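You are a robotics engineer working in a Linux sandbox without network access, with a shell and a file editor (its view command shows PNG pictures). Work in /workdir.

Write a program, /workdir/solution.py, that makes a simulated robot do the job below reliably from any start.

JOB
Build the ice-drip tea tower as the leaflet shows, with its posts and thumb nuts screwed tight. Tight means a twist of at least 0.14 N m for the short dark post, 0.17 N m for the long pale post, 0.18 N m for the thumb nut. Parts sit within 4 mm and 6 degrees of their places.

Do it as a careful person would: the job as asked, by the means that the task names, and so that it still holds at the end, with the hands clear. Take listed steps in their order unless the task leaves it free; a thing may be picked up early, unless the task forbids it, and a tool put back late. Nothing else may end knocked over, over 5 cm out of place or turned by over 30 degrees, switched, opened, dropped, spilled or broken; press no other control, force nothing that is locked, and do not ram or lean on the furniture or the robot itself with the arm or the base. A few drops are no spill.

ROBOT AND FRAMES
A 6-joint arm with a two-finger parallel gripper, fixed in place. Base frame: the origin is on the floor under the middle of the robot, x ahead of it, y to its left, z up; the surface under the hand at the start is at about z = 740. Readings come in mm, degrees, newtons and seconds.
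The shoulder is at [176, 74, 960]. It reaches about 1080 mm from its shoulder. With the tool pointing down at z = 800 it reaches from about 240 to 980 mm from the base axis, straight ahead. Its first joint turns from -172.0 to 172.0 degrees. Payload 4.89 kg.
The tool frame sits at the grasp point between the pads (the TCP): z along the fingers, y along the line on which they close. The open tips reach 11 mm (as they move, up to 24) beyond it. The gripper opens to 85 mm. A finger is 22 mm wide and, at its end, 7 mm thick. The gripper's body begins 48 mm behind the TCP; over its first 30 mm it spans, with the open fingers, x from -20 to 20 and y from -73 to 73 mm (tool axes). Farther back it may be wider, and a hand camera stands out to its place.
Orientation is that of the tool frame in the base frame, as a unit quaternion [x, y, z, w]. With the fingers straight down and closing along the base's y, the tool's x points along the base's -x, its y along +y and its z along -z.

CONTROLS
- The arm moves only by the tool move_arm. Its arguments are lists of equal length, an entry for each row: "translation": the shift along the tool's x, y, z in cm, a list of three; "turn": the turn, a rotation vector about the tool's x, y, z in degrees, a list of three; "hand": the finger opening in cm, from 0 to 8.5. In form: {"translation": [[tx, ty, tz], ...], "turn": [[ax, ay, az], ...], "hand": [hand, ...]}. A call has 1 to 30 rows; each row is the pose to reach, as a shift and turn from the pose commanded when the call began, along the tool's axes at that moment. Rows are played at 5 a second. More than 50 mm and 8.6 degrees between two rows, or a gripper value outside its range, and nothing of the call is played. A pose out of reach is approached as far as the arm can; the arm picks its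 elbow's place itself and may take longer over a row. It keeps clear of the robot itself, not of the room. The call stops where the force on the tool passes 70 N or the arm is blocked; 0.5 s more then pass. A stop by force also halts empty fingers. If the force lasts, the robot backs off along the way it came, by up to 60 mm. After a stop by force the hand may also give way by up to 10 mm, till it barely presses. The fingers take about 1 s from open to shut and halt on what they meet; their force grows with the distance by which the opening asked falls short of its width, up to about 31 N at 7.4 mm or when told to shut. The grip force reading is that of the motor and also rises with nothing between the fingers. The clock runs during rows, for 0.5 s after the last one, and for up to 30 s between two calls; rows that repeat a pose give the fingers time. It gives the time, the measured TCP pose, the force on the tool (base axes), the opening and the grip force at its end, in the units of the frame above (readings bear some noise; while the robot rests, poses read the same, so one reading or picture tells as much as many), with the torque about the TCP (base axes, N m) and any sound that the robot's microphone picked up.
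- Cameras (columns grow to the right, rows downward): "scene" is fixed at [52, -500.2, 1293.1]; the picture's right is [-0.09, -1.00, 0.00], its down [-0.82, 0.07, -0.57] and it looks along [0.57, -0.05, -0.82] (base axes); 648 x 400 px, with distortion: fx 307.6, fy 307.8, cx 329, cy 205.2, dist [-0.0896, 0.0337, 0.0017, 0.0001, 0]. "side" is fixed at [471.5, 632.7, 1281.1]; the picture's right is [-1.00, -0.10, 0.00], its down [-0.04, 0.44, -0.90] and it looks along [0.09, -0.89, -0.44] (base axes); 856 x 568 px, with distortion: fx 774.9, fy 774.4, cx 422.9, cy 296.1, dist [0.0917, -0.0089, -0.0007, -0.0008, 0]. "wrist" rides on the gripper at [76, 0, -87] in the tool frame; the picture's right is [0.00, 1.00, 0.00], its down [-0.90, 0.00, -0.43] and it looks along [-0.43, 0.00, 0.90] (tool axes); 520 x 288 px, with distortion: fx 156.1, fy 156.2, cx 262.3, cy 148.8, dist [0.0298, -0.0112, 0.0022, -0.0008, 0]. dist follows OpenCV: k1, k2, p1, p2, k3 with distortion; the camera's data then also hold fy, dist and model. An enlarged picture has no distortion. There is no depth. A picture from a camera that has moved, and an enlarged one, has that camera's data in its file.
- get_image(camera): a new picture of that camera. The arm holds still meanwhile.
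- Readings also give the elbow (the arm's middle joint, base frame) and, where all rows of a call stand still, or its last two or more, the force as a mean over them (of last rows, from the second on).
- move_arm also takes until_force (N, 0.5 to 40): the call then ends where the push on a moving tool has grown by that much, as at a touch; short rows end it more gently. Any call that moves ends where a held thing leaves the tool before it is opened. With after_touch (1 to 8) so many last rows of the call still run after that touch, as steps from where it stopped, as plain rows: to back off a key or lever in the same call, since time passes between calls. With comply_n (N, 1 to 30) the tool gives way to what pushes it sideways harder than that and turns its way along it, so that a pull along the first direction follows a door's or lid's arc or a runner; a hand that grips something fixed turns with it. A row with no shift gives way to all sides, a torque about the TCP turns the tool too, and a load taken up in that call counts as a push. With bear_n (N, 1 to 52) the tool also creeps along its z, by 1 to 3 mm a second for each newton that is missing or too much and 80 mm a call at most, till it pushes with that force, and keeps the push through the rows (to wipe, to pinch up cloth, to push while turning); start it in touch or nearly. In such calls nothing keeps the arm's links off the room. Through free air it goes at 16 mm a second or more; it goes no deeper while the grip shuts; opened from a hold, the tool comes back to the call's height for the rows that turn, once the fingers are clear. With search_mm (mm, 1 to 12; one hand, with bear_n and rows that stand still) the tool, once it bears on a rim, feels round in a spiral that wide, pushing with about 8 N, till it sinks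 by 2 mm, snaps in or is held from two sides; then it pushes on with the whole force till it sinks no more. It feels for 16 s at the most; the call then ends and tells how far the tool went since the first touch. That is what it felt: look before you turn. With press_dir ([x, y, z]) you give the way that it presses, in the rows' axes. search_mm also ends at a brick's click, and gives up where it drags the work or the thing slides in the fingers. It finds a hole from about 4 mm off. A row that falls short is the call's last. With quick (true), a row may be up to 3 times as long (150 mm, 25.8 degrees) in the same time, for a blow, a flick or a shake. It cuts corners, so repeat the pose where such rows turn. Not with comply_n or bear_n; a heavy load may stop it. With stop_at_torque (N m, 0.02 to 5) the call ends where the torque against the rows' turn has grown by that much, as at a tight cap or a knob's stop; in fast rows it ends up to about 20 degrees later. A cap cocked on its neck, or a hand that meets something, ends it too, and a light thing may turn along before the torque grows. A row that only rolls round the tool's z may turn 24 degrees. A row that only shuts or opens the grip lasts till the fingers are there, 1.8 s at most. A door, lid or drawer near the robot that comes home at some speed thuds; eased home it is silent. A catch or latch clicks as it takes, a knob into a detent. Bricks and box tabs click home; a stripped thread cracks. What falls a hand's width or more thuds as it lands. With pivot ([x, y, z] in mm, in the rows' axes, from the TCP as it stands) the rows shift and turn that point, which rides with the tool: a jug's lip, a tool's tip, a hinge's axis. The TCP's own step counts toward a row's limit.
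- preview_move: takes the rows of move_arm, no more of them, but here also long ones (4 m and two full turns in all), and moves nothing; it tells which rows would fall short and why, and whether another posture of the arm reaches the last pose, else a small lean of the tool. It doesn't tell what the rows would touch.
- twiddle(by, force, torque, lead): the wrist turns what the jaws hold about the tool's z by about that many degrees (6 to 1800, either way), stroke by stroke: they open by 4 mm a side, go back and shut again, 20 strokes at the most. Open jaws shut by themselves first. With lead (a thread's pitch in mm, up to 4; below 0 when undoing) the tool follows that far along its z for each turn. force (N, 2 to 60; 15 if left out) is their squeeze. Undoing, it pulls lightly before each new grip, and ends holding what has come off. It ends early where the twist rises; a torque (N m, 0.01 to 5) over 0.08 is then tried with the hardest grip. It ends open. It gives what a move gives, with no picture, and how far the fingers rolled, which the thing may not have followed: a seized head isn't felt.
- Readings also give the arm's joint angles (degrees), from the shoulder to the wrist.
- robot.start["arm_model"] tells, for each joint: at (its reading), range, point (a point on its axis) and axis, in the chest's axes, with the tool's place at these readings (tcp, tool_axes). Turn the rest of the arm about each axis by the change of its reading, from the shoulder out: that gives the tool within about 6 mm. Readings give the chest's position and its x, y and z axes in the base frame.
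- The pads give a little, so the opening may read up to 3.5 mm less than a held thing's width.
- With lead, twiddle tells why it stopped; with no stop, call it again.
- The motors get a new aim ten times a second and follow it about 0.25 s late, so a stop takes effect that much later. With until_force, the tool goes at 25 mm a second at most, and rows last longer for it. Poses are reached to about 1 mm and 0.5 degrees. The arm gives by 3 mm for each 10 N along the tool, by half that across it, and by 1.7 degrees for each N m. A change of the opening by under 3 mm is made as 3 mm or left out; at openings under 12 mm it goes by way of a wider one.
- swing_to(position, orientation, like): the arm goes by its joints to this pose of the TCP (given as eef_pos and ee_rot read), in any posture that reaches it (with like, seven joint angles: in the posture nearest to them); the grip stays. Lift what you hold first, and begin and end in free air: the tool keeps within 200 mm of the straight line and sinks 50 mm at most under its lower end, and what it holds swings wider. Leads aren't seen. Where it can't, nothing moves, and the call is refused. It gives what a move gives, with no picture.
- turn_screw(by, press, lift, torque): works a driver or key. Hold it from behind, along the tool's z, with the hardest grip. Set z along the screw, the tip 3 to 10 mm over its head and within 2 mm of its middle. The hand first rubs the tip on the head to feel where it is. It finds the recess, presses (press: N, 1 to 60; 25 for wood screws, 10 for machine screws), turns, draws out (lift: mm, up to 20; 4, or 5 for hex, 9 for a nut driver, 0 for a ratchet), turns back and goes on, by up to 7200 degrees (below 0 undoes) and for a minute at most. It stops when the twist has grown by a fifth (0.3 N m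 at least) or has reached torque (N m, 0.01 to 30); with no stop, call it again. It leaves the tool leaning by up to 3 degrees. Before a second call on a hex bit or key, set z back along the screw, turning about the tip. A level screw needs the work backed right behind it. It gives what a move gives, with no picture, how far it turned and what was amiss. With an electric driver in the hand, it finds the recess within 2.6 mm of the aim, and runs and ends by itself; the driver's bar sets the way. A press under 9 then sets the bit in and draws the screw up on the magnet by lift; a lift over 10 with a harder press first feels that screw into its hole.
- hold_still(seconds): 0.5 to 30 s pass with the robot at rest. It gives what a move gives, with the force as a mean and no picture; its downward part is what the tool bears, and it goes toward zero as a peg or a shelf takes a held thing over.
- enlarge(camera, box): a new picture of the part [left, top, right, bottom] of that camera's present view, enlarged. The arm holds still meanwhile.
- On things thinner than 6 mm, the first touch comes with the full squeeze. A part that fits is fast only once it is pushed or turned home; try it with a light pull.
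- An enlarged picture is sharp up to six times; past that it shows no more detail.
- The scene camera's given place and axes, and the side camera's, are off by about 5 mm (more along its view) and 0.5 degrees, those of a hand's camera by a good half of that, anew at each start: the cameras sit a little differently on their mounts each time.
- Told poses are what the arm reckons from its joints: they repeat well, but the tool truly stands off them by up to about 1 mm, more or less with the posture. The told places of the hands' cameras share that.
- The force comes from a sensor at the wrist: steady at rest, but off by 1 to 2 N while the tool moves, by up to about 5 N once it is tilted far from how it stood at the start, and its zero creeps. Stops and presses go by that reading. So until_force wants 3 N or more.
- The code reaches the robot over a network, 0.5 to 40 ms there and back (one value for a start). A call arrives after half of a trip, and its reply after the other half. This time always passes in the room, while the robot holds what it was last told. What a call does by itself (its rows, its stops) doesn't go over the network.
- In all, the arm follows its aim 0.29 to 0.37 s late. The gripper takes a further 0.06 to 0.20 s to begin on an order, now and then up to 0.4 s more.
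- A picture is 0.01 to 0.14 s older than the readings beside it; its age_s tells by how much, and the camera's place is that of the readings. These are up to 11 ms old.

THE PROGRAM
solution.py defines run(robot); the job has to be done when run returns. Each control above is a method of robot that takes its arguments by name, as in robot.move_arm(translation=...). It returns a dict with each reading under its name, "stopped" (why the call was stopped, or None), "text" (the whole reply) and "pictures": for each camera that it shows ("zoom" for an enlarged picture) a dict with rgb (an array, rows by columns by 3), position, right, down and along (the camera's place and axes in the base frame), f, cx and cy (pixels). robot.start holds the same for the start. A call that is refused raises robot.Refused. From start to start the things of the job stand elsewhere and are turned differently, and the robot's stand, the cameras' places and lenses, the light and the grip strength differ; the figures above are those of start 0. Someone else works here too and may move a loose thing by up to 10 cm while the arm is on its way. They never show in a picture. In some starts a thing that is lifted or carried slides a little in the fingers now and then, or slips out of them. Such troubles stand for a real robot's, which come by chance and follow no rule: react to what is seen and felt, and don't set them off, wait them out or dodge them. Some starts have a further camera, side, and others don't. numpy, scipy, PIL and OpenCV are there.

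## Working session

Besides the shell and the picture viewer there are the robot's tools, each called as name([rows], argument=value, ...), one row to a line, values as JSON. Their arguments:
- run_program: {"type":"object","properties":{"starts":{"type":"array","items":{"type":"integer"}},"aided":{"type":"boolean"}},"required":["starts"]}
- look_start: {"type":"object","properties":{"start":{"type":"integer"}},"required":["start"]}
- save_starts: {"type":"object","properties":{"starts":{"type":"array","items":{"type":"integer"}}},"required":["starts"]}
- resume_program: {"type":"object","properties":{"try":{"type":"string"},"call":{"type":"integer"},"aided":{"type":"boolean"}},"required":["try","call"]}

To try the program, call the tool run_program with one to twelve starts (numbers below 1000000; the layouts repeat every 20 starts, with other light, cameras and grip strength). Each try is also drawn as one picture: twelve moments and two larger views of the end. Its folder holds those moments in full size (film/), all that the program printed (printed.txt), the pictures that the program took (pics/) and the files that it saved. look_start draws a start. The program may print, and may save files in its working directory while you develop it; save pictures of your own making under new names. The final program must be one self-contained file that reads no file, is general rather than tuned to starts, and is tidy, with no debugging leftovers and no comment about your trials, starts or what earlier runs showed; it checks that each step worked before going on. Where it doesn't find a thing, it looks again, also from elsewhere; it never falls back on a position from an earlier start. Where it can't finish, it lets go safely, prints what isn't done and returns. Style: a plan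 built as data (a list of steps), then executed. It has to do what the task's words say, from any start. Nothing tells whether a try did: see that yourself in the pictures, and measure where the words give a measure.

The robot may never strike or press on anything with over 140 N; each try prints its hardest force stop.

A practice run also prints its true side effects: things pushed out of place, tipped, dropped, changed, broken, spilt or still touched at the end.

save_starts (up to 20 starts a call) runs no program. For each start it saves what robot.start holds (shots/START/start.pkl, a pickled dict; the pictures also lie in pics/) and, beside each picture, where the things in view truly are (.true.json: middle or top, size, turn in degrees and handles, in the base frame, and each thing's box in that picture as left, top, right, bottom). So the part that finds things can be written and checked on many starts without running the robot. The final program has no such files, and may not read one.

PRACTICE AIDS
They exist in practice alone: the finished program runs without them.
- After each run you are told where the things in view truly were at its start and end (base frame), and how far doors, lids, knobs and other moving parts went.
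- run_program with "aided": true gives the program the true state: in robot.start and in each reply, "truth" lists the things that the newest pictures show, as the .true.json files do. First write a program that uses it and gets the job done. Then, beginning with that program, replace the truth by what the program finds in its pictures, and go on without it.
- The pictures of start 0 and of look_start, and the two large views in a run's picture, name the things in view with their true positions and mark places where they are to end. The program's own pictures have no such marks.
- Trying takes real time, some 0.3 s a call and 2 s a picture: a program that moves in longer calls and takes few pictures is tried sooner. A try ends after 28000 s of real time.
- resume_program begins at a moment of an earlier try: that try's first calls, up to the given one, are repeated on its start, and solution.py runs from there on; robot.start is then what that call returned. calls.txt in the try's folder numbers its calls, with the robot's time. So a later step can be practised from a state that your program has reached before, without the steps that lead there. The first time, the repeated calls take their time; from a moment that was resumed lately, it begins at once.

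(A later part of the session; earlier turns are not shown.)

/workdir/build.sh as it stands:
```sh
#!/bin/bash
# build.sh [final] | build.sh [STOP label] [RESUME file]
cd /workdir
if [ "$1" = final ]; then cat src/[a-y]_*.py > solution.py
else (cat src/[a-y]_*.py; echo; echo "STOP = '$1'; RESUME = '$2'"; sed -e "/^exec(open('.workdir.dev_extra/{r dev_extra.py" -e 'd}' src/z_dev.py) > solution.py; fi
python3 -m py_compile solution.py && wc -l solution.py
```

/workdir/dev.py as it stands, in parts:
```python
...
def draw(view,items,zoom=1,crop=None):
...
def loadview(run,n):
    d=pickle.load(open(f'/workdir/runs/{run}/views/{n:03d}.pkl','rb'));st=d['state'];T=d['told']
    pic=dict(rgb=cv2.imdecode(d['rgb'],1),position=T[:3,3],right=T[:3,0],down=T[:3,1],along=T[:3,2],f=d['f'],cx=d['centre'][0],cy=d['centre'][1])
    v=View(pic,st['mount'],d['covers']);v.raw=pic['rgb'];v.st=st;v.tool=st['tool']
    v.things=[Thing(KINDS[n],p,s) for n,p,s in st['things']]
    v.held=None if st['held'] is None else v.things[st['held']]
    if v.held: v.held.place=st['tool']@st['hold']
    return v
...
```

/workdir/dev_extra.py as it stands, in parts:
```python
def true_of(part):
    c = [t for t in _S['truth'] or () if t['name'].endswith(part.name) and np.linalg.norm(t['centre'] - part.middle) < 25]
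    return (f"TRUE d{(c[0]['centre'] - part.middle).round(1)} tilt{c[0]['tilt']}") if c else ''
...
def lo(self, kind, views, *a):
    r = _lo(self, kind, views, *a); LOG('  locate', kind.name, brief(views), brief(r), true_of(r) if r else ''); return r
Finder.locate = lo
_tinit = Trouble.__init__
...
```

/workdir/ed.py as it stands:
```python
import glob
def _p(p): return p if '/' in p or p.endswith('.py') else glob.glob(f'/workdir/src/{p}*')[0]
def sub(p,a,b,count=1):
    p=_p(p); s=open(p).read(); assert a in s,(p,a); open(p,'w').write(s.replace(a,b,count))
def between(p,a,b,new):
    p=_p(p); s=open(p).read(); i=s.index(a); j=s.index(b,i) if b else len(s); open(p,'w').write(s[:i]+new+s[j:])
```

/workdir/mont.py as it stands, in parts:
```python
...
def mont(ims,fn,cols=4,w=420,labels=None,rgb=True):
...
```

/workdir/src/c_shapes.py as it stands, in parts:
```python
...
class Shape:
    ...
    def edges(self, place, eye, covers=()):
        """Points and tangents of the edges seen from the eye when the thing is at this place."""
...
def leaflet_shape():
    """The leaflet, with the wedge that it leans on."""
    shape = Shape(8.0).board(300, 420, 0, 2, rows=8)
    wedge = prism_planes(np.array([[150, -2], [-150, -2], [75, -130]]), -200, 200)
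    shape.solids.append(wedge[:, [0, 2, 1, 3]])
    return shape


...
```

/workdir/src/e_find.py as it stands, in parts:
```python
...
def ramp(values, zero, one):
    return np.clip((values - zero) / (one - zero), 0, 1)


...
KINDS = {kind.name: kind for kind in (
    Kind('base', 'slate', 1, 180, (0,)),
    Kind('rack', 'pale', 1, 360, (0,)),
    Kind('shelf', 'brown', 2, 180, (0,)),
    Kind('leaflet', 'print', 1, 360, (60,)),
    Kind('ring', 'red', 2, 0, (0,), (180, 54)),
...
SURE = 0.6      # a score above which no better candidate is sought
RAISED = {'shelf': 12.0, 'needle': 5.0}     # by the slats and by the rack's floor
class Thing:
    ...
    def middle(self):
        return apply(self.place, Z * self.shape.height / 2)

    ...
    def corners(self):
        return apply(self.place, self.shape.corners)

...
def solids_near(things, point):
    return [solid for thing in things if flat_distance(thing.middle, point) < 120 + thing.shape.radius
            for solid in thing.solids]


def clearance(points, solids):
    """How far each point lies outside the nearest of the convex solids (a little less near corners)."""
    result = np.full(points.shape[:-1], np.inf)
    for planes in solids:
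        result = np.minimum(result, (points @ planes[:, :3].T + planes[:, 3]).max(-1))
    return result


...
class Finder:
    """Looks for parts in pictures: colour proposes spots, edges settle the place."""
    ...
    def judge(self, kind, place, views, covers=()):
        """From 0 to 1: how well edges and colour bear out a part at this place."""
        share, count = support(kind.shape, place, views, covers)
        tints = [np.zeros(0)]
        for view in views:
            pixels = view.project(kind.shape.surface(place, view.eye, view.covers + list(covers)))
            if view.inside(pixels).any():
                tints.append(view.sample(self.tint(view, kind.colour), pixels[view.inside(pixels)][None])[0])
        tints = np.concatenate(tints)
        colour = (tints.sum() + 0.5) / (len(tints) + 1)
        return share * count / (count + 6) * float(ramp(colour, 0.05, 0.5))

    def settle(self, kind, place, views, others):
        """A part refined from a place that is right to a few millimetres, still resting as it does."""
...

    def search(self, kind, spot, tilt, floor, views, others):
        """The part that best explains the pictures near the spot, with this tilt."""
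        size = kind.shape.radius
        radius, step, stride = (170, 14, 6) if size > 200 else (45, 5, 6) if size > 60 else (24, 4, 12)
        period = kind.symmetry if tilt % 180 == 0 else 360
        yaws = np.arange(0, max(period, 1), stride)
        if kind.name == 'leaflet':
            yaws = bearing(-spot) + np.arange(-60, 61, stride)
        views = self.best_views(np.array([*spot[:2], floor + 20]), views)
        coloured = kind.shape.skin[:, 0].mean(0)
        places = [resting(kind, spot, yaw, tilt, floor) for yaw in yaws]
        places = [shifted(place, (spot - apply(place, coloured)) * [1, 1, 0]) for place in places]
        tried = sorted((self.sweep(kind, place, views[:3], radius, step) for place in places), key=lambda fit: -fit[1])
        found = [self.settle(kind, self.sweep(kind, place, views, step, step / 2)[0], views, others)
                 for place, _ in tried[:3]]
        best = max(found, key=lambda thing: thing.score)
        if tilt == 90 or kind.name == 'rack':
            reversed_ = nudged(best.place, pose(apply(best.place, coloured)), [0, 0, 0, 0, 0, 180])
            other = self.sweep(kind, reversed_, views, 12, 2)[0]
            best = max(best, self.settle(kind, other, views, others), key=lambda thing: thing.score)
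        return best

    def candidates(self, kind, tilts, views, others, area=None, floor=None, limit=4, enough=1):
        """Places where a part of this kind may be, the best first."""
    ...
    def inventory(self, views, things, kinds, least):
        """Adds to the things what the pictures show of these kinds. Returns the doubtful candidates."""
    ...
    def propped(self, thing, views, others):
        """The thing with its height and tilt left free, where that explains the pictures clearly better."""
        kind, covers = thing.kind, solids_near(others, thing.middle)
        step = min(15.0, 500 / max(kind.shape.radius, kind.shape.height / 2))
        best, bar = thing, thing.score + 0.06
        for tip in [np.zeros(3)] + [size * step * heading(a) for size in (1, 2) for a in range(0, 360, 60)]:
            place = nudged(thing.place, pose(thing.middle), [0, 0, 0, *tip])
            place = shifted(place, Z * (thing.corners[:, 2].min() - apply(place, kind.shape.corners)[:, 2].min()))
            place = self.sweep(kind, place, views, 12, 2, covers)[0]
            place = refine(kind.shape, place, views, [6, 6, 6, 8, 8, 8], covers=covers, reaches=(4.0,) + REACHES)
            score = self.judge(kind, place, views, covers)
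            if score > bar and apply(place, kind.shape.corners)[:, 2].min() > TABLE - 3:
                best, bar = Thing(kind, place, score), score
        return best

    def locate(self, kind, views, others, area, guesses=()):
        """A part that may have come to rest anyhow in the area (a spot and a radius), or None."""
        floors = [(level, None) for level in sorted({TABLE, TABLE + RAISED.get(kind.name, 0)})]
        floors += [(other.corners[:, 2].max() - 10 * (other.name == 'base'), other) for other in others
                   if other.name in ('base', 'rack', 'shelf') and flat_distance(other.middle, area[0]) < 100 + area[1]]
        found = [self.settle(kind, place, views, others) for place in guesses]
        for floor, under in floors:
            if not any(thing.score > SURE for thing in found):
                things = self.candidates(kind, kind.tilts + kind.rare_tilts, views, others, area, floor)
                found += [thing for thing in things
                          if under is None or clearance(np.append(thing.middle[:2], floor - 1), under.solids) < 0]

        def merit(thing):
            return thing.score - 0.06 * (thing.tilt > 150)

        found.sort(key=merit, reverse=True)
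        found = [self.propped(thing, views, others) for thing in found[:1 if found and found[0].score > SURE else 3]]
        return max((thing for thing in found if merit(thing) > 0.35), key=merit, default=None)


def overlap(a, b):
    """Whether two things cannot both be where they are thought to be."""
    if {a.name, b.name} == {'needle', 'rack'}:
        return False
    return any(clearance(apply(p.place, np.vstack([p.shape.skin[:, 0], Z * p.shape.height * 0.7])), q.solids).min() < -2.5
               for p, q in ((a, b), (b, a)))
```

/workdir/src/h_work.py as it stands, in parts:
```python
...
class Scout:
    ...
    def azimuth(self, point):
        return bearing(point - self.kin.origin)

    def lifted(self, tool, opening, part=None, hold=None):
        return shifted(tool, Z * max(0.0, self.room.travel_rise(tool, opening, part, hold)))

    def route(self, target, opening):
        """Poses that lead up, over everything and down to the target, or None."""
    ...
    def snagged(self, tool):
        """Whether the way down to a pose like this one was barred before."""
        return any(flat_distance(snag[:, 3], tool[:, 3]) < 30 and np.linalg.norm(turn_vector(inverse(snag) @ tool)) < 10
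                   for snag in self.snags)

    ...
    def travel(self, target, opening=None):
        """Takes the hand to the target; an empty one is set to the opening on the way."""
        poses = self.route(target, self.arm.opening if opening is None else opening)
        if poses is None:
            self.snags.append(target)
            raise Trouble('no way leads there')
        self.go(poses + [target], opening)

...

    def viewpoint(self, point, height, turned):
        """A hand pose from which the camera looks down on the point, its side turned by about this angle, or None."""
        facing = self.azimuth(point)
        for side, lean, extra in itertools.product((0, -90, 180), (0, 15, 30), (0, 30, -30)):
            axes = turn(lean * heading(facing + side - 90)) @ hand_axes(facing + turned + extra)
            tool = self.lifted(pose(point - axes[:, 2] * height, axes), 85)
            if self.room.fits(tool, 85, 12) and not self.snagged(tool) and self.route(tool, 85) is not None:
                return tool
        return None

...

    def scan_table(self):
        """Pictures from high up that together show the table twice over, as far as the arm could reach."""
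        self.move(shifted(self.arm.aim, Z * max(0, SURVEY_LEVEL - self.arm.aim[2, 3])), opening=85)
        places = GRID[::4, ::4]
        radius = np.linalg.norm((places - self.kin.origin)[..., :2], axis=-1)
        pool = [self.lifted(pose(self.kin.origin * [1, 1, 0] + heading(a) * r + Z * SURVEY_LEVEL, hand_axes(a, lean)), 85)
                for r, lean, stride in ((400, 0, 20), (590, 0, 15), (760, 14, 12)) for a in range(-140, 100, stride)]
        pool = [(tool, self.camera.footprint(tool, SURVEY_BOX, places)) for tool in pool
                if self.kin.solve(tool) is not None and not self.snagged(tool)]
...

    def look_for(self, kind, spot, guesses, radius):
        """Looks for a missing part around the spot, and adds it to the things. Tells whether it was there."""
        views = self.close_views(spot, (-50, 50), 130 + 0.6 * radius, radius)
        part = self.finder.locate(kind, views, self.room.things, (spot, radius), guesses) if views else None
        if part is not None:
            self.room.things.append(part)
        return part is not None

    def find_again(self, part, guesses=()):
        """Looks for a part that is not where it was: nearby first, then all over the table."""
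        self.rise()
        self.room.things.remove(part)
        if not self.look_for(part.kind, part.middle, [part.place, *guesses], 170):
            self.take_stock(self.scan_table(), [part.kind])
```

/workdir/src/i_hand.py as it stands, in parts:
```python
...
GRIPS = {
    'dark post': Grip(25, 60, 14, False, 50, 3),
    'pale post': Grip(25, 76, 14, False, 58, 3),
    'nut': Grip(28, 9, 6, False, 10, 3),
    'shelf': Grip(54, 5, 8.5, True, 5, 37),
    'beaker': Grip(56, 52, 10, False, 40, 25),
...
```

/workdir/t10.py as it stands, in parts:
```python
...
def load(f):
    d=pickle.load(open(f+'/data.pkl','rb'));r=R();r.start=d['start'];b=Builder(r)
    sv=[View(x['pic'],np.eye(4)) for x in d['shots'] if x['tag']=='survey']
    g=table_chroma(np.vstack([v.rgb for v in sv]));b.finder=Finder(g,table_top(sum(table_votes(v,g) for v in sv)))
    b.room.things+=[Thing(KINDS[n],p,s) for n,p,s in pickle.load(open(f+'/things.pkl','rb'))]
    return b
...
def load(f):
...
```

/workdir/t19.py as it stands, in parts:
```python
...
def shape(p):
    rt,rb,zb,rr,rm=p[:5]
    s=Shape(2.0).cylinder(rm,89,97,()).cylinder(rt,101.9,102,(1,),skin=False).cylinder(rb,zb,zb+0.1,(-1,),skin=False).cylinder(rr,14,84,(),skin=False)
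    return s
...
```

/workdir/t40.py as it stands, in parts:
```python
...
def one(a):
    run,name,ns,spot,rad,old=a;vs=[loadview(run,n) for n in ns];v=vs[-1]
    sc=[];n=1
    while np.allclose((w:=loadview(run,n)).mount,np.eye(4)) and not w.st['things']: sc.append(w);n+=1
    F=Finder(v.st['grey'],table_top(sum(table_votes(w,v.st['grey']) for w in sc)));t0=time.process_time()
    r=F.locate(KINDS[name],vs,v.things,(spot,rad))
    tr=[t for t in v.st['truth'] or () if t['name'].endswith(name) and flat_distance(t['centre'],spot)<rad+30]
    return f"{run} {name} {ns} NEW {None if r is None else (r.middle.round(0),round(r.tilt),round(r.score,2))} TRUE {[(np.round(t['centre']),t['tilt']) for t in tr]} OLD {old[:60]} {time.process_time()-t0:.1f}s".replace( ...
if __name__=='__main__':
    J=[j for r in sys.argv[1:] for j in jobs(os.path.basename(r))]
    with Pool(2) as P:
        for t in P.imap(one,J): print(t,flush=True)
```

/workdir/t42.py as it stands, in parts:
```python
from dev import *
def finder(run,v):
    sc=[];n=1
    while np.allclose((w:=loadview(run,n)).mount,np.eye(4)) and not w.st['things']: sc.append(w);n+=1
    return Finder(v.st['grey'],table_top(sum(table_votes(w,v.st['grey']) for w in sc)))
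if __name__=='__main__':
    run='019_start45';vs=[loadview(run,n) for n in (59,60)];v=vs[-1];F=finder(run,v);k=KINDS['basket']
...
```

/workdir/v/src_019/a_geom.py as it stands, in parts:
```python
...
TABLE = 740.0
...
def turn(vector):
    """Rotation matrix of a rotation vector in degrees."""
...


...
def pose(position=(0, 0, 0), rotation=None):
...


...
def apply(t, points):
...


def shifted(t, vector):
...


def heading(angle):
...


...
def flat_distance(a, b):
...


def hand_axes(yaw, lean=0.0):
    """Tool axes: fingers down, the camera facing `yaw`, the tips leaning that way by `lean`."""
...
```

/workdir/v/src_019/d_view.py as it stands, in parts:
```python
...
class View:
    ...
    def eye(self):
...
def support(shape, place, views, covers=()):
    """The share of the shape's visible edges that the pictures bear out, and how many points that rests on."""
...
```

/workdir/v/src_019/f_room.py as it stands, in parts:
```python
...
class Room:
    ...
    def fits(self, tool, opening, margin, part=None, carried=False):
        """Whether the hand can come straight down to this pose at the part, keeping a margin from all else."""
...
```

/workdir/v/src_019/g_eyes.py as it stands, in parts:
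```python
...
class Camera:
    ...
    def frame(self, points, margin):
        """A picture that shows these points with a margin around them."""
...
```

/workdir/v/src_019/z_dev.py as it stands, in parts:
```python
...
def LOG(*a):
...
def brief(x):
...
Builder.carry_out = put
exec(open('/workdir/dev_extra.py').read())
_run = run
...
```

View /workdir/v/a.png

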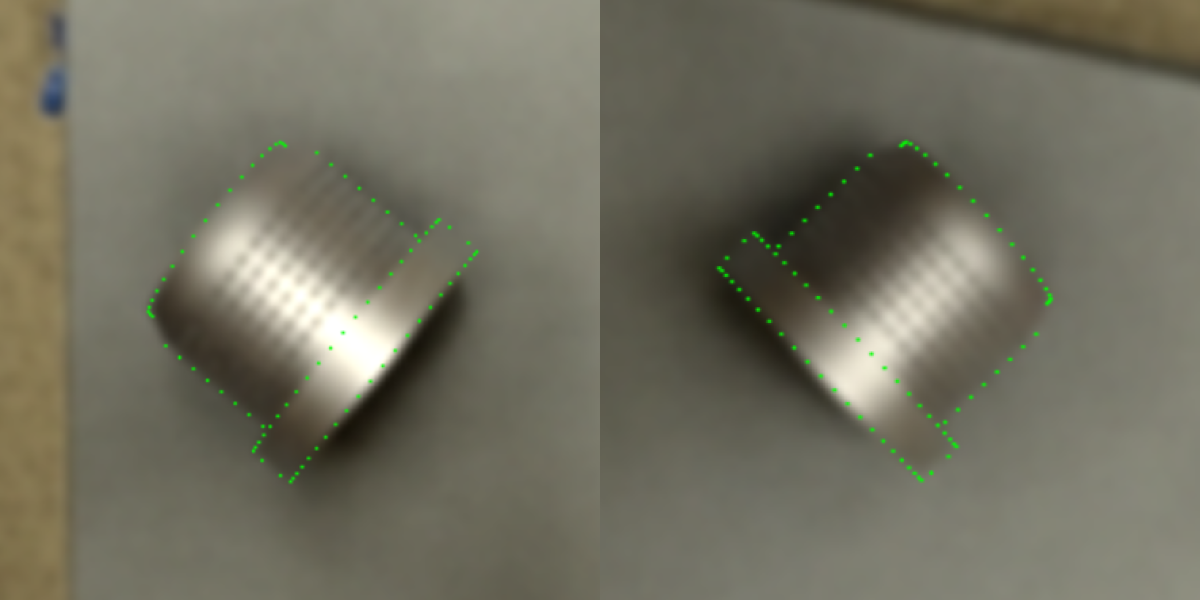

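```bash
cd /workdir; cat > /tmp/e2.py <<'E'
from ed import *
between('e_find', "    def search(self, kind, spot, tilt", "        period = kind.symmetry", '''    def search(self, kind, spot, tilt, floor, views, others, keen=False):
        """The part that best explains the pictures near the spot, with this tilt. A keen search is narrow but fine."""
        size = kind.shape.radius
        radius, step, stride = ((170, 14, 6) if size > 200 else (45, 5, 6) if size > 60 else
                                (12, 1.5, 10) if keen else (24, 4, 12))
''')
sub('e_find', "                 for place, _ in tried[:3]]", "                 for place, _ in tried[:10 if keen else 3]]")
sub('e_find', "        if tilt == 90 or kind.name == 'rack':", "        if 60 < tilt < 120 or kind.name == 'rack':")
sub('e_find', """            score = self.judge(kind, place, views, covers)
            if score > bar and apply(place, kind.shape.corners)[:, 2].min() > TABLE - 3:
                best, bar = Thing(kind, place, score), score
""", """            fit = Thing(kind, place, self.judge(kind, place, views, covers))
            if fit.score > bar and fit.corners[:, 2].min() > TABLE - 3 and not any(overlap(fit, t) for t in others):
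                best, bar = fit, fit.score
""")
between('e_find', "    def locate(self, kind", "def overlap", '''    def likeliest(self, found, views, others):
        """The best of these finds, or None. One that is upside down has to be clearly the best."""
        def merit(thing):
            return thing.score - 0.05 * (thing.tilt > 150)

        found = sorted(found, key=merit, reverse=True)
        found = found[:1 if found and found[0].score > SURE else 3]
        return max((self.propped(thing, views, others) for thing in found), key=merit, default=None)

    @staticmethod
    def floors(kind, others, spot, radius):
        """The heights at which a part may rest near the spot, each with the thing that bears it there, if any."""
        levels = [(level, None) for level in sorted({TABLE, TABLE + RAISED.get(kind.name, 0)})]
        return levels + [(other.corners[:, 2].max() - 10 * (other.name == 'base'), other) for other in others
                         if other.name in ('base', 'rack', 'shelf') and flat_distance(other.middle, spot) < 100 + radius]

    def locate(self, kind, views, others, area, guesses=()):
        """The likeliest place of a part that may have come to rest anyhow in the area (a spot and a radius)."""
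        found = [self.settle(kind, place, views, others) for place in guesses]
        for floor, under in self.floors(kind, others, *area):
            if not any(thing.score > SURE for thing in found):
                things = self.candidates(kind, kind.tilts + kind.rare_tilts, views, others, area, floor)
                found += [thing for thing in things
                          if under is None or clearance(np.append(thing.middle[:2], floor - 1), under.solids) < 0]
        return self.likeliest(found, views, others)

    def scrutinize(self, doubt, views, others):
        """The likeliest place of a part that is about where this doubtful find is, whichever way up."""
        kind, spot = doubt.kind, apply(doubt.place, doubt.shape.skin[:, 0]).mean(0)
        found = [self.search(kind, spot, tilt, doubt.corners[:, 2].min(), views, others, keen=True)
                 for tilt in kind.tilts + kind.rare_tilts]
        found = [thing for thing in found if not any(overlap(thing, other) for other in others)]
        return self.likeliest(found + [self.settle(kind, doubt.place, views, others)], views, others)


''')
sub('c_shapes', "-200, 200)", "-210, 210)")
E
PYTHONPATH=/workdir python3 /tmp/e2.py
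python3 - <<'E'
from ed import *
sub('/workdir/t40.py', "    tr=[t for t", "    r0=r\n    if r is not None and 0.18<r.score<SURE: r=F.scrutinize(r,vs,v.things)\n    tr=[t for t")
sub('/workdir/t40.py', 'NEW {None', 'FIRST {None if r0 is None else (round(r0.tilt),round(r0.score,2))} NEW {None')
sub('/workdir/t40.py', "OLD {old[:60]} ", "")
sub('/workdir/t40.py', "    with Pool", "    J=[j for j in J if not (m:=re.search(r' s(0\\.\\d+)>',j[-1])) or float(m[1])<0.62]\n    with Pool")
E
python3 t40.py runs/019_* runs/015_* runs/014_* | sed 's/  */ /g'
cat > t44.py <<'E'
# false scores: look for each kind where all things are known
from t42 import *
import re
from multiprocessing import Pool
def one(a):
    run,ns=a;vs=[loadview(run,n) for n in ns];v=vs[-1];F=finder(run,v);spot=v.things[v.st['built']['base']].middle;out={}
    for k in KINDS.values():
        if k.name in GRIPS:
            r=F.locate(k,vs,v.things,(spot,170))
            if r is not None and r.score>0.18: r0=r.score;r=F.scrutinize(r,vs,v.things);out[k.name]=(round(r0,2),round(r.score,2),round(r.tilt),*map(round,r.middle-spot))
    return f'{run} {ns} {out}'
if __name__=='__main__':
    J=[]
    for run in sys.argv[1:]:
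        run=os.path.basename(run);L=[[int(x) for x in re.findall(r'\d+',m[1])] for l in open(f'runs/{run}/log.txt') if (m:=re.search(r'tower \((view\d+,view\d+)\)',l))]
        J+=[(run,L[i]) for i in (1,9)]
    with Pool(2) as P:
        for t in P.imap(one,J): print(t,flush=True)
E
timeout 400 python3 t44.py runs/014_start4[2478]
```

```text
019_start43 ice funnel [21, 22] FIRST (0, 0.51) NEW (([ 409., -389., 786.]), 0, 0.51) TRUE [(([ 409., -389., 786.]), 0)] 6.2s
019_start43 basket [26, 27] FIRST (78, 0.52) NEW (([700., 180., 762.]), 78, 0.52) TRUE [(([700., 181., 762.]), 78)] 4.9s
019_start43 needle [34, 35] FIRST (85, 0.53) NEW (([ 74., -711., 746.]), 85, 0.53) TRUE [(([ 74., -710., 747.]), 85)] 4.6s
019_start43 needle [52, 53] FIRST (67, 0.47) NEW (([ 740., -511., 760.]), 67, 0.47) TRUE [] 4.8s
019_start43 plate [92, 93] FIRST None NEW None TRUE [] 0.1s
019_start43 plate [110, 111] FIRST None NEW None TRUE [] 0.1s
019_start43 ice funnel [115, 116] FIRST (90, 0.5) NEW (([ 297., -399., 768.]), 90, 0.5) TRUE [(([ 299., -399., 768.]), 90)] 5.4s
019_start43 ice funnel [120, 121] FIRST (180, 0.4) NEW (([ 281., -422., 786.]), 180, 0.4) TRUE [(([ 279., -423., 792.]), 179)] 4.5s
019_start43 ice funnel [126, 127] FIRST (90, 0.51) NEW (([ 284., -421., 768.]), 90, 0.51) TRUE [(([ 285., -422., 768.]), 90)] 4.7s
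019_start45 plate [21, 22] FIRST None NEW None TRUE [] 0.1s
019_start45 basket [59, 60] FIRST (66, 0.34) NEW (([ 125., -500., 760.]), 78, 0.43) TRUE [(([ 124., -500., 762.]), 79)] 3.7s
019_start45 basket [75, 76] FIRST (78, 0.25) NEW (([ 125., -500., 762.]), 78, 0.51) TRUE [(([ 124., -500., 762.]), 79)] 3.1s
019_start45 basket [77, 78] FIRST (37, 0.18) NEW (([ 765., -733., 771.]), 44, 0.25) TRUE [] 3.1s
019_start45 basket [79, 80] FIRST (38, 0.13) NEW (([ 791., -695., 776.]), 38, 0.13) TRUE [] 1.6s
019_start45 basket [94, 95] FIRST (78, 0.24) NEW (([ 125., -500., 762.]), 78, 0.52) TRUE [(([ 124., -500., 762.]), 79)] 3.1s
019_start45 basket [96, 97] FIRST (78, 0.17) NEW (([ 332., -756., 762.]), 78, 0.17) TRUE [] 1.7s
019_start45 basket [98, 99] FIRST (65, 0.25) NEW (([ 844., -507., 768.]), 65, 0.27) TRUE [] 3.0s
019_start45 ice funnel [103, 104] FIRST (89, 0.57) NEW (([ 297., -541., 767.]), 89, 0.57) TRUE [(([ 298., -542., 768.]), 90)] 4.4s
019_start45 ice funnel [108, 109] FIRST (180, 0.38) NEW (([ 302., -541., 786.]), 180, 0.38) TRUE [(([ 300., -541., 786.]), 180)] 4.4s
019_start45 ice funnel [123, 124] FIRST (180, 0.41) NEW (([ 301., -541., 786.]), 180, 0.42) TRUE [(([ 300., -541., 786.]), 180)] 4.6s
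019_start45 ice funnel [129, 130] FIRST (90, 0.53) NEW (([ 299., -539., 768.]), 90, 0.53) TRUE [(([ 299., -540., 767.]), 90)] 4.5s
019_start60 ice funnel [19, 20] FIRST (0, 0.61) NEW (([ 593., -724., 786.]), 0, 0.61) TRUE [(([ 593., -725., 786.]), 0)] 0.6s
019_start60 beaker [67, 68] FIRST (90, 0.48) NEW (([ 259., -418., 768.]), 90, 0.48) TRUE [(([ 260., -420., 767.]), 90)] 3.8s
019_start60 beaker [72, 73] FIRST (0, 0.53) NEW (([ 261., -417., 773.]), 0, 0.53) TRUE [(([ 261., -418., 773.]), 180)] 3.8s
019_start62 ice funnel [20, 21] FIRST (0, 0.46) NEW (([ 355., -824., 786.]), 0, 0.46) TRUE [(([ 354., -825., 786.]), 0)] 5.2s
015_start39 ice funnel [22, 23] FIRST (0, 0.48) NEW (([ 45., -533., 786.]), 0, 0.48) TRUE [(([ 45., -533., 786.]), 0)] 4.1s
015_start43 ice funnel [21, 22] FIRST (0, 0.5) NEW (([ 408., -390., 786.]), 0, 0.5) TRUE [(([ 409., -389., 786.]), 0)] 5.9s
015_start46 ice funnel [17, 18] FIRST (0, 0.58) NEW (([ 418., -898., 786.]), 0, 0.58) TRUE [(([ 419., -899., 786.]), 0)] 4.8s
015_start46 beaker [55, 56] FIRST (0, 0.56) NEW (([ 153., -795., 773.]), 0, 0.56) TRUE [(([ 154., -796., 773.]), 0)] 3.1s
015_start46 beaker [62, 63] FIRST (90, 0.33) NEW (([ 182., -712., 768.]), 90, 0.34) TRUE [(([ 176., -706., 768.]), 90)] 3.5s
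015_start50 ice funnel [18, 19] FIRST (0, 0.47) NEW (([ 647., -525., 786.]), 0, 0.47) TRUE [(([ 647., -525., 786.]), 0)] 5.2s
014_start42 ice funnel [20, 21] FIRST (0, 0.42) NEW (([ 354., -824., 786.]), 0, 0.42) TRUE [(([ 354., -825., 786.]), 0)] 5.1s
014_start42 ice funnel [141, 142] FIRST (0, 0.49) NEW (([ 354., -824., 786.]), 0, 0.49) TRUE [(([ 354., -825., 786.]), 0)] 5.0s
014_start55 ice funnel [18, 19] FIRST (0, 0.54) NEW (([ 626., -723., 786.]), 0, 0.55) TRUE [(([ 626., -722., 786.]), 0)] 4.9s
014_start42 [48, 49] {'dark post': (0.45, 0.61, 25, -15, 152, 35), 'lid': (0.44, 0.44, 17, -2, -149, 30), 'basket': (0.3, 0.36, 17, -1, 170, 5), 'leaf funnel': (0.21, 0.32, 36, 94, 94, 31), 'needle': (0.38, 0.46, 85, 165, 77, -9)}
014_start42 [107, 108] {'dark post': (0.34, 0.34, 90, -30, -172, 28), 'lid': (0.5, 0.51, 74, -35, -155, 39), 'leaf funnel': (0.21, 0.32, 90, -61, 12, 35), 'needle': (0.32, 0.4, 7, -35, -28, 36)}
014_start44 [51, 52] {'dark post': (0.25, 0.26, 84, 140, 34, 20), 'lid': (0.28, 0.35, 95, 147, 49, 36), 'basket': (0.36, 0.36, 92, 3, -170, 9), 'leaf funnel': (0.24, 0.24, 90, 77, 49, 8), 'needle': (0.27, 0.27, 25, -52, 31, 29)}
014_start44 [110, 111] {'shelf': (0.37, 0.64, 0, 148, 146, 10), 'dark post': (0.24, 0.24, 0, -34, -36, 58), 'lid': (0.5, 0.52, 90, 139, 102, 34), 'pale post': (0.51, 0.63, 14, 167, 103, 43), 'basket': (0.29, 0.29, 78, 72, 58, 6), 'leaf funnel': (0.24, 0.24, 57, 59, 45, 9), 'needle': (0.81, 0.81, 7, 148, 100, 56)}
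014_start47 [49, 50] {'dark post': (0.43, 0.61, 20, 31, -159, 32), 'pale post': (0.33, 0.45, 11, -165, 105, 49), 'basket': (0.53, 0.53, 86, 19, -168, 8), 'leaf funnel': (0.72, 0.72, 151, 19, -157, 27), 'needle': (0.52, 0.59, 14, -43, 163, 33)}
014_start47 [107, 108] {'shelf': (0.3, 0.51, 19, -104, -190, 54), 'dark post': (0.48, 0.49, 90, -60, -150, 34), 'lid': (0.51, 0.58, 105, -69, -149, 43), 'basket': (0.25, 0.28, 71, -130, 49, 28), 'leaf funnel': (0.28, 0.28, 17, -72, -22, 43), 'needle': (0.28, 0.28, 85, -49, -52, -4)}
014_start48 [40, 41] {'shelf': (0.3, 0.3, 0, 100, 111, 10), 'dark post': (0.29, 0.29, 90, 150, 85, 18), 'lid': (0.62, 0.68, 126, -59, 161, 10), 'basket': (0.54, 0.6, 165, 62, -168, 9), 'leaf funnel': (0.54, 0.57, 90, 47, -175, 10), 'needle': (0.34, 0.43, 62, -95, -99, 14)}
014_start48 [98, 99] {'shelf': (0.34, 0.48, 3, -175, -143, 42), 'dark post': (0.31, 0.32, 90, -154, -103, 28), 'lid': (0.33, 0.34, 94, 23, -43, 118), 'pale post': (0.39, 0.54, 15, 151, 122, 41), 'basket': (0.29, 0.3, 70, 123, 90, 4), 'leaf funnel': (0.28, 0.28, 57, 37, 83, 9), 'needle': (0.42, 0.42, 85, -62, -23, 14)}
```

```bash
cd /workdir; cat > t45.py <<'E'
from t42 import *
ims=[]
for run,ns,name in [('014_start44',[110,111],'needle'),('014_start44',[110,111],'pale post'),('014_start47',[49,50],'leaf funnel'),('014_start48',[40,41],'lid'),('014_start42',[107,108],'lid'),('014_start42',[48,49],'dark post'),('014_start48',[98,99],'needle'),('019_start43',[52,53],'needle')]:
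    vs=[loadview(run,n) for n in ns];v=vs[-1];F=finder(run,v);spot=v.things[v.st['built']['base']].middle if run[2]=='4' else np.array([786,-567,796.]);k=KINDS[name]
    r=F.locate(k,vs,v.things,(spot,170));cov=solids_near(v.things,r.middle)
    print(run,name,round(r.score,2),[support(k.shape,r.place,[w],cov) for w in vs],[len(k.shape.edges(r.place,w.eye)[0]) for w in vs],len(k.shape.samples))
    ims+=[cv2.resize(draw(w,[(k.shape,r.place)],3,(r.middle,90)),(400,400)) for w in vs]
mont(ims,'v/a.png',cols=4,w=400)
E
python3 t45.py
```

```text
014_start44 needle 0.81 [(0.0, 0), (0.8695273170783865, 75)] [135, 149] 86
014_start44 pale post 0.51 [(0.0, 0), (0.5323366336342777, 127)] [153, 190] 275
014_start47 leaf funnel 0.72 [(0.9772455985083844, 17), (0.0, 0)] [104, 111] 144
014_start48 lid 0.62 [(0.0, 0), (0.935079890091924, 12)] [121, 133] 177
014_start42 lid 0.5 [(0.6207916465303172, 50), (0.0, 0)] [62, 62] 177
014_start42 dark post 0.45 [(0.0, 0), (0.988520271173239, 5)] [136, 170] 245
014_start48 needle 0.42 [(0.8960511144599093, 32), (0.3429274196319271, 155)] [142, 155] 86
019_start43 needle 0.29 [(0.0, 0), (0.31673175445953594, 61)] [147, 151] 86
```

View /workdir/v/a.png

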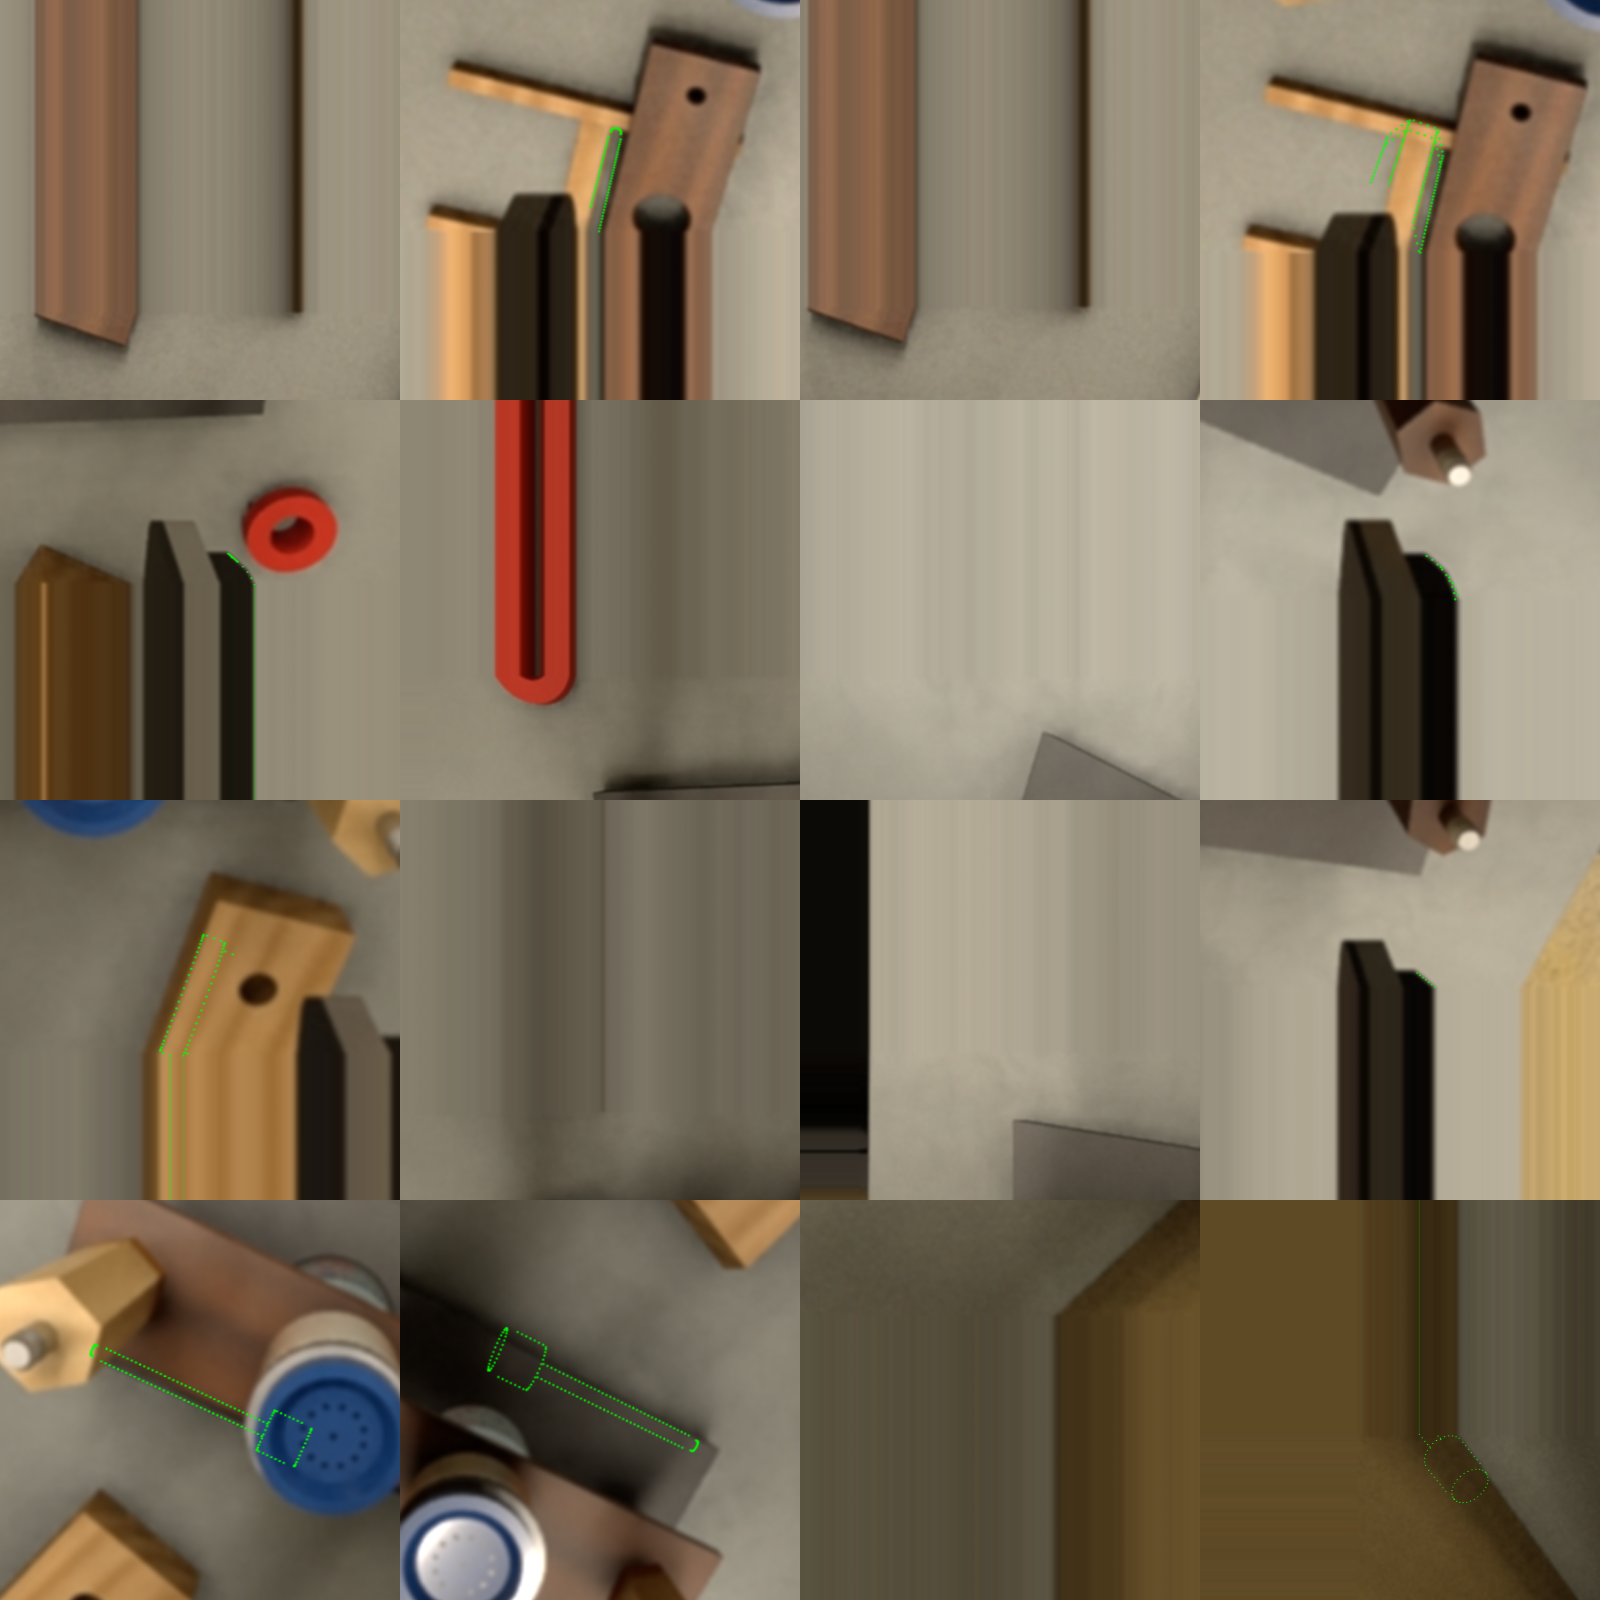

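```bash
cd /workdir; cat > /tmp/e3.py <<'E'
from ed import *
sub('e_find', """        return share * count / (count + 6) * float(ramp(colour, 0.05, 0.5))
""", """        whole = sum(len(kind.shape.edges(place, view.eye)[0]) for view in views[:2])
        return share * min(1.0, count / (0.5 * whole + 1)) * float(ramp(colour, 0.05, 0.5))
""")
between('e_find', "    def likeliest(self", "    @staticmethod\n    def floors", '''    def likeliest(self, found, views, others):
        """The best of these finds at each of a few spots, the best first. One that is upside down counts less."""
        def ranked(things):
            return sorted(things, key=lambda thing: 0.05 * (thing.tilt > 150) - thing.score)

        found, chosen = ranked(found), []
        found = found[:1 if found and found[0].score > SURE else 4]
        for thing in ranked(self.propped(thing, views, others) for thing in found):
            if thing.score > 0.18 and all(flat_distance(thing.middle, other.middle) > 30 for other in chosen):
                chosen.append(thing)
        return chosen

''')
sub('e_find', '"""The likeliest place of a part that may have come to rest anyhow in the area (a spot and a radius)."""', '"""The likeliest places of a part that may have come to rest anyhow in the area (a spot and a radius)."""')
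sub('e_find', '"""The likeliest place of a part that is about where this doubtful find is, whichever way up."""', '"""The like, for a part that is about where this doubtful find is."""')
between('h_work', "    def viewpoint(", "    def scan_table", '''    def viewpoint(self, point, height, turned, slant):
        """A hand pose from which the camera looks down on the point, its side turned by about this angle, or None."""
        facing = self.azimuth(point)
        for side, lean, extra in itertools.product((0, -90, 180), (0, 15, 30), (0, 30, -30)):
            axes = turn(lean * heading(facing + side - 90)) @ hand_axes(facing + turned + extra, -slant)
            tool = self.lifted(pose(point - axes[:, 2] * height, axes), 85)
            if self.room.fits(tool, 85, 12) and not self.snagged(tool) and self.route(tool, 85) is not None:
                return tool
        return None

    def close_views(self, point, turns, height=170.0, radius=105.0, slant=0.0):
        """Pictures of all within the radius of the point, from several sides."""
        views = []
        for turned in turns:
            if (tool := self.viewpoint(point, height, turned, slant)) is not None:
                self.travel(tool)
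                views.append(self.camera.frame(point, radius))
        return views

''')
between('h_work', "    def look_for(", "    def find_again", '''    def look_for(self, kind, spot, guesses, radius):
        """Looks for a missing part around the spot, closer where in doubt. Adds it to the things, if it is there."""
        views, found = self.close_views(spot, (-50, 50), 130 + 0.6 * radius, radius), []
        for find in self.finder.locate(kind, views, self.room.things, (spot, radius), guesses):
            if find.score > SURE:
                found.append(find)
            elif not any(part.score > SURE for part in found):
                views = self.close_views(find.middle, (-110, 0, 110), 150, 50 + kind.shape.radius, 15)
                found += self.finder.scrutinize(find, views, self.room.things)[:1]
        found = [part for part in found if part.score > (0.33 if kind.colour == 'glass' else 0.42)]
        self.room.things += sorted(found, key=lambda part: -part.score)[:1]
        return bool(found)

''')
sub('/workdir/t40.py', "    r0=r\n    if r is not None and 0.18<r.score<SURE: r=F.scrutinize(r,vs,v.things)\n", "    r0=r=(r+[None])[0]\n    if r is not None and r.score<SURE: r=(F.scrutinize(r,vs,v.things)+[None])[0]\n")
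sub('/workdir/t44.py', "            if r is not None and r.score>0.18: r0=r.score;r=F.scrutinize(r,vs,v.things);", "            if r and (r:=r[0]).score>0.3: r0=r.score;r=(F.scrutinize(r,vs,v.things)+[r])[0];")
sub('/workdir/dev_extra.py', "true_of(r) if r else ''); return r\nFinder.locate = lo", "true_of(r[0]) if r else ''); return r\nFinder.locate = lo\n_sc = Finder.scrutinize\ndef sc(self, doubt, views, *a):\n    r = _sc(self, doubt, views, *a); LOG('  locate closer', brief(views), brief(r), true_of(r[0]) if r else ''); return r\nFinder.scrutinize = sc")
E
PYTHONPATH=/workdir python3 /tmp/e3.py
cat > t46.py <<'E'
# visibility share in recorded confirms
from t42 import *
import re
rows=[]
for run in sys.argv[1:]:
    run=os.path.basename(run)
    for l in open(f'runs/{run}/log.txt'):
        if m:=re.search(r'confirm view(\d+) True <([a-z ]+) \[(.*?)\].* s(\S+)>',l):
            v=loadview(run,int(m[1]));p=min((t for t in v.things if t.name==m[2]),key=lambda t:np.linalg.norm(t.middle-np.array(m[3].split(),float)))
            cov=solids_near([t for t in v.things if t is not p],p.middle)
            rows.append((round(support(p.shape,p.place,[v],cov)[1]/len(p.shape.edges(p.place,v.eye)[0]),2),run,m[1],m[2],m[4]))
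rows.sort();print(len(rows));print(*rows[:14],sep='\n')
E
python3 t46.py runs/014_*; timeout 300 python3 t44.py runs/014_start4[2478]
```

```text
439
(0.32, '014_start44', '165', 'needle', '0.46')
(0.33, '014_start44', '163', 'needle', '0.57')
(0.33, '014_start44', '164', 'needle', '0.57')
(0.71, '014_start49', '157', 'needle', '0.69')
(0.71, '014_start55', '154', 'needle', '0.63')
(0.71, '014_start55', '155', 'needle', '0.65')
(0.72, '014_start42', '157', 'needle', '0.69')
(0.72, '014_start42', '158', 'needle', '0.68')
(0.72, '014_start44', '156', 'needle', '0.65')
(0.72, '014_start44', '157', 'needle', '0.66')
(0.72, '014_start44', '158', 'needle', '0.63')
(0.72, '014_start47', '153', 'needle', '0.69')
(0.72, '014_start47', '154', 'needle', '0.68')
(0.72, '014_start48', '144', 'needle', '0.71')
014_start42 [48, 49] {'needle': (0.3, 0.3, 69, 1, -71, 20)}
014_start42 [107, 108] {'dark post': (0.36, 0.36, 90, -30, -171, 28), 'lid': (0.44, 0.43, 74, -35, -155, 39)}
014_start44 [51, 52] {}
014_start44 [110, 111] {'shelf': (0.39, 0.68, 0, 148, 146, 10), 'lid': (0.55, 0.58, 90, 139, 102, 34), 'pale post': (0.39, 0.47, 0, 159, 100, 40)}
014_start47 [49, 50] {'pale post': (0.33, 0.47, 11, -165, 105, 49), 'needle': (0.43, 0.43, 82, -71, 152, -9)}
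014_start47 [107, 108] {'dark post': (0.42, 0.42, 90, -72, -164, 28), 'lid': (0.39, 0.42, 99, -60, -135, 45)}
014_start48 [40, 41] {'shelf': (0.31, 0.31, 0, 100, 111, 10)}
014_start48 [98, 99] {'shelf': (0.35, 0.5, 3, -175, -143, 42), 'dark post': (0.32, 0.38, 79, -153, -105, 40), 'lid': (0.35, 0.35, 94, 23, -43, 118), 'pale post': (0.4, 0.46, 21, 150, 121, 45), 'basket': (0.3, 0.3, 70, 123, 90, 4), 'leaf funnel': (0.34, 0.34, 68, 106, 71, 13), 'needle': (0.44, 0.44, 85, -62, -23, 14)}
```

```bash
cd /workdir; cat > /tmp/e4.py <<'E'
from ed import *
sub('e_find', """        whole = sum(len(kind.shape.edges(place, view.eye)[0]) for view in views[:2])
        return share * min(1.0, count / (0.5 * whole + 1)) * float(ramp(colour, 0.05, 0.5))
""", """        bare, covered = (sum(len(kind.shape.edges(place, view.eye, solids)[0]) for view in views[:2])
                         for solids in ((), covers))
        return share * min(1.0, count / max(0.3 * bare, 0.5 * covered, 12)) * float(ramp(colour, 0.05, 0.5))
""")
E
PYTHONPATH=/workdir python3 /tmp/e4.py
cat > t47.py <<'E'
# offline: redo the survey's inventory on recorded runs, compare with the recorded result
from t42 import *
from multiprocessing import Pool
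def one(run):
    vs=[];n=1
    while np.allclose((w:=loadview(run,n)).mount,np.eye(4)): vs.append(w);n+=1
    sf=sorted(glob.glob(f'runs/{run}/state_*.pkl'),key=lambda f:int(f.split('_')[-1][:-4]))
    if not sf: return run
    st=pickle.load(open(sf[0],'rb'))
    for v in vs: v.mount=st['mount'];v.told=shifted(v.told,-st['bias'])
    F=finder(run,w);old=[Thing(KINDS[n],p,s) for n,p,s in st['things']];things=[t for t in old if t.name in('base','leaflet')];t0=time.process_time()
    d=F.inventory(vs,things,KINDS.values(),0.45);out=[]
    for o in old:
        c=[t for t in things if t.name==o.name and np.linalg.norm(t.middle-o.middle)<3 and abs(t.tilt-o.tilt)<5]
        if not c or c[0].score<0.52: out.append(f'{o.name}:{c[0].score if c else 0:.2f}')
    return f"{run} {len(things)}/{len(old)} {out} doubts {[(t.name,round(t.score,2),round(t.tilt)) for t in d]} {time.process_time()-t0:.0f}s"
if __name__=='__main__':
    with Pool(2) as P:
        for t in P.imap(one,[os.path.basename(r) for r in sys.argv[1:]]): print(t,flush=True)
E
timeout 550 python3 t47.py runs/014_* runs/015_* runs/013_start5[267] runs/011_*
```

```text
014_start42 19/20 ['beaker:0.50', 'ice funnel:0.00'] doubts [('ice funnel', 0.4, 0), ('ice funnel', 0.22, 180), ('ice funnel', 0.19, 51)] 14s
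014_start44 20/20 ['ice funnel:0.49'] doubts [] 13s
014_start47 20/20 ['ice funnel:0.50'] doubts [] 12s
014_start48 20/20 ['beaker:0.51', 'ice funnel:0.48'] doubts [] 10s
014_start49 20/20 ['ice funnel:0.51'] doubts [] 13s
014_start53 20/20 ['ice funnel:0.49'] doubts [] 13s
014_start54 20/20 [] doubts [] 11s
014_start55 19/20 ['base:0.45', 'ice funnel:0.00'] doubts [('ice funnel', 0.36, 0), ('ice funnel', 0.22, 180), ('ice funnel', 0.2, 90)] 9s
015_start39 19/20 ['ice funnel:0.00'] doubts [('ice funnel', 0.42, 0), ('ice funnel', 0.24, 180), ('ice funnel', 0.23, 51)] 15s
015_start43 20/20 ['ice funnel:0.45'] doubts [] 16smultiprocessing.pool.RemoteTraceback: 
"""
Traceback (most recent call last):
  File "/workdir/t47.py", line 6, in one
    while np.allclose((w:=loadview(run,n)).mount,np.eye(4)): vs.append(w);n+=1
                          ~~~~~~~~^^^^^^^
  File "/workdir/dev.py", line 22, in loadview
    d=pickle.load(open(f'/workdir/runs/{run}/views/{n:03d}.pkl','rb'));st=d['state'];T=d['told']
                  ~~~~^^^^^^^^^^^^^^^^^^^^^^^^^^^^^^^^^^^^^^^^^^^^^^^
FileNotFoundError: [Errno 2] No such file or directory: '/workdir/runs/015_start45/views/028.pkl'
"""

The above exception was the direct cause of the following exception:

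Traceback (most recent call last):
  File "/workdir/t47.py", line 19, in <module>
    for t in P.imap(one,[os.path.basename(r) for r in sys.argv[1:]]): print(t,flush=True)
             ~~~~~~^^^^^^^^^^^^^^^^^^^^^^^^^^^^^^^^^^^^^^^^^^^^^^^^^
FileNotFoundError: [Errno 2] No such file or directory: '/workdir/runs/015_start45/views/028.pkl'
```

```bash
cd /workdir; timeout 550 python3 t47.py runs/015_start{46,50,51,54,58} runs/013_start5[267] runs/019_start{45,60}; rm -f inject.on; ./build.sh
```

```text
015_start46 19/20 ['pale post:0.48', 'beaker:0.48', 'ice funnel:0.00'] doubts [('ice funnel', 0.36, 0), ('ice funnel', 0.28, 180), ('ice funnel', 0.21, 90)] 7s
015_start50 19/20 ['beaker:0.50', 'ice funnel:0.00'] doubts [('ice funnel', 0.43, 0), ('ice funnel', 0.29, 180), ('ice funnel', 0.24, 51)] 13s
015_start51 20/20 ['ice funnel:0.49'] doubts [] 12s
015_start54 20/20 [] doubts [] 13s
015_start58 20/20 ['ice funnel:0.51'] doubts [] 10s
013_start52 20/20 ['ice funnel:0.49'] doubts [] 6s
013_start56 19/20 ['ice funnel:0.00'] doubts [('ice funnel', 0.44, 90), ('ice funnel', 0.21, 51), ('ice funnel', 0.19, 180)] 6s
013_start57 19/20 ['beaker:0.51', 'leaf funnel:0.00', 'ice funnel:0.00'] doubts [('ice funnel', 0.43, 0), ('ice funnel', 0.22, 180), ('ice funnel', 0.21, 51)] 9s
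019_start45
019_start60
2089 solution.py
```

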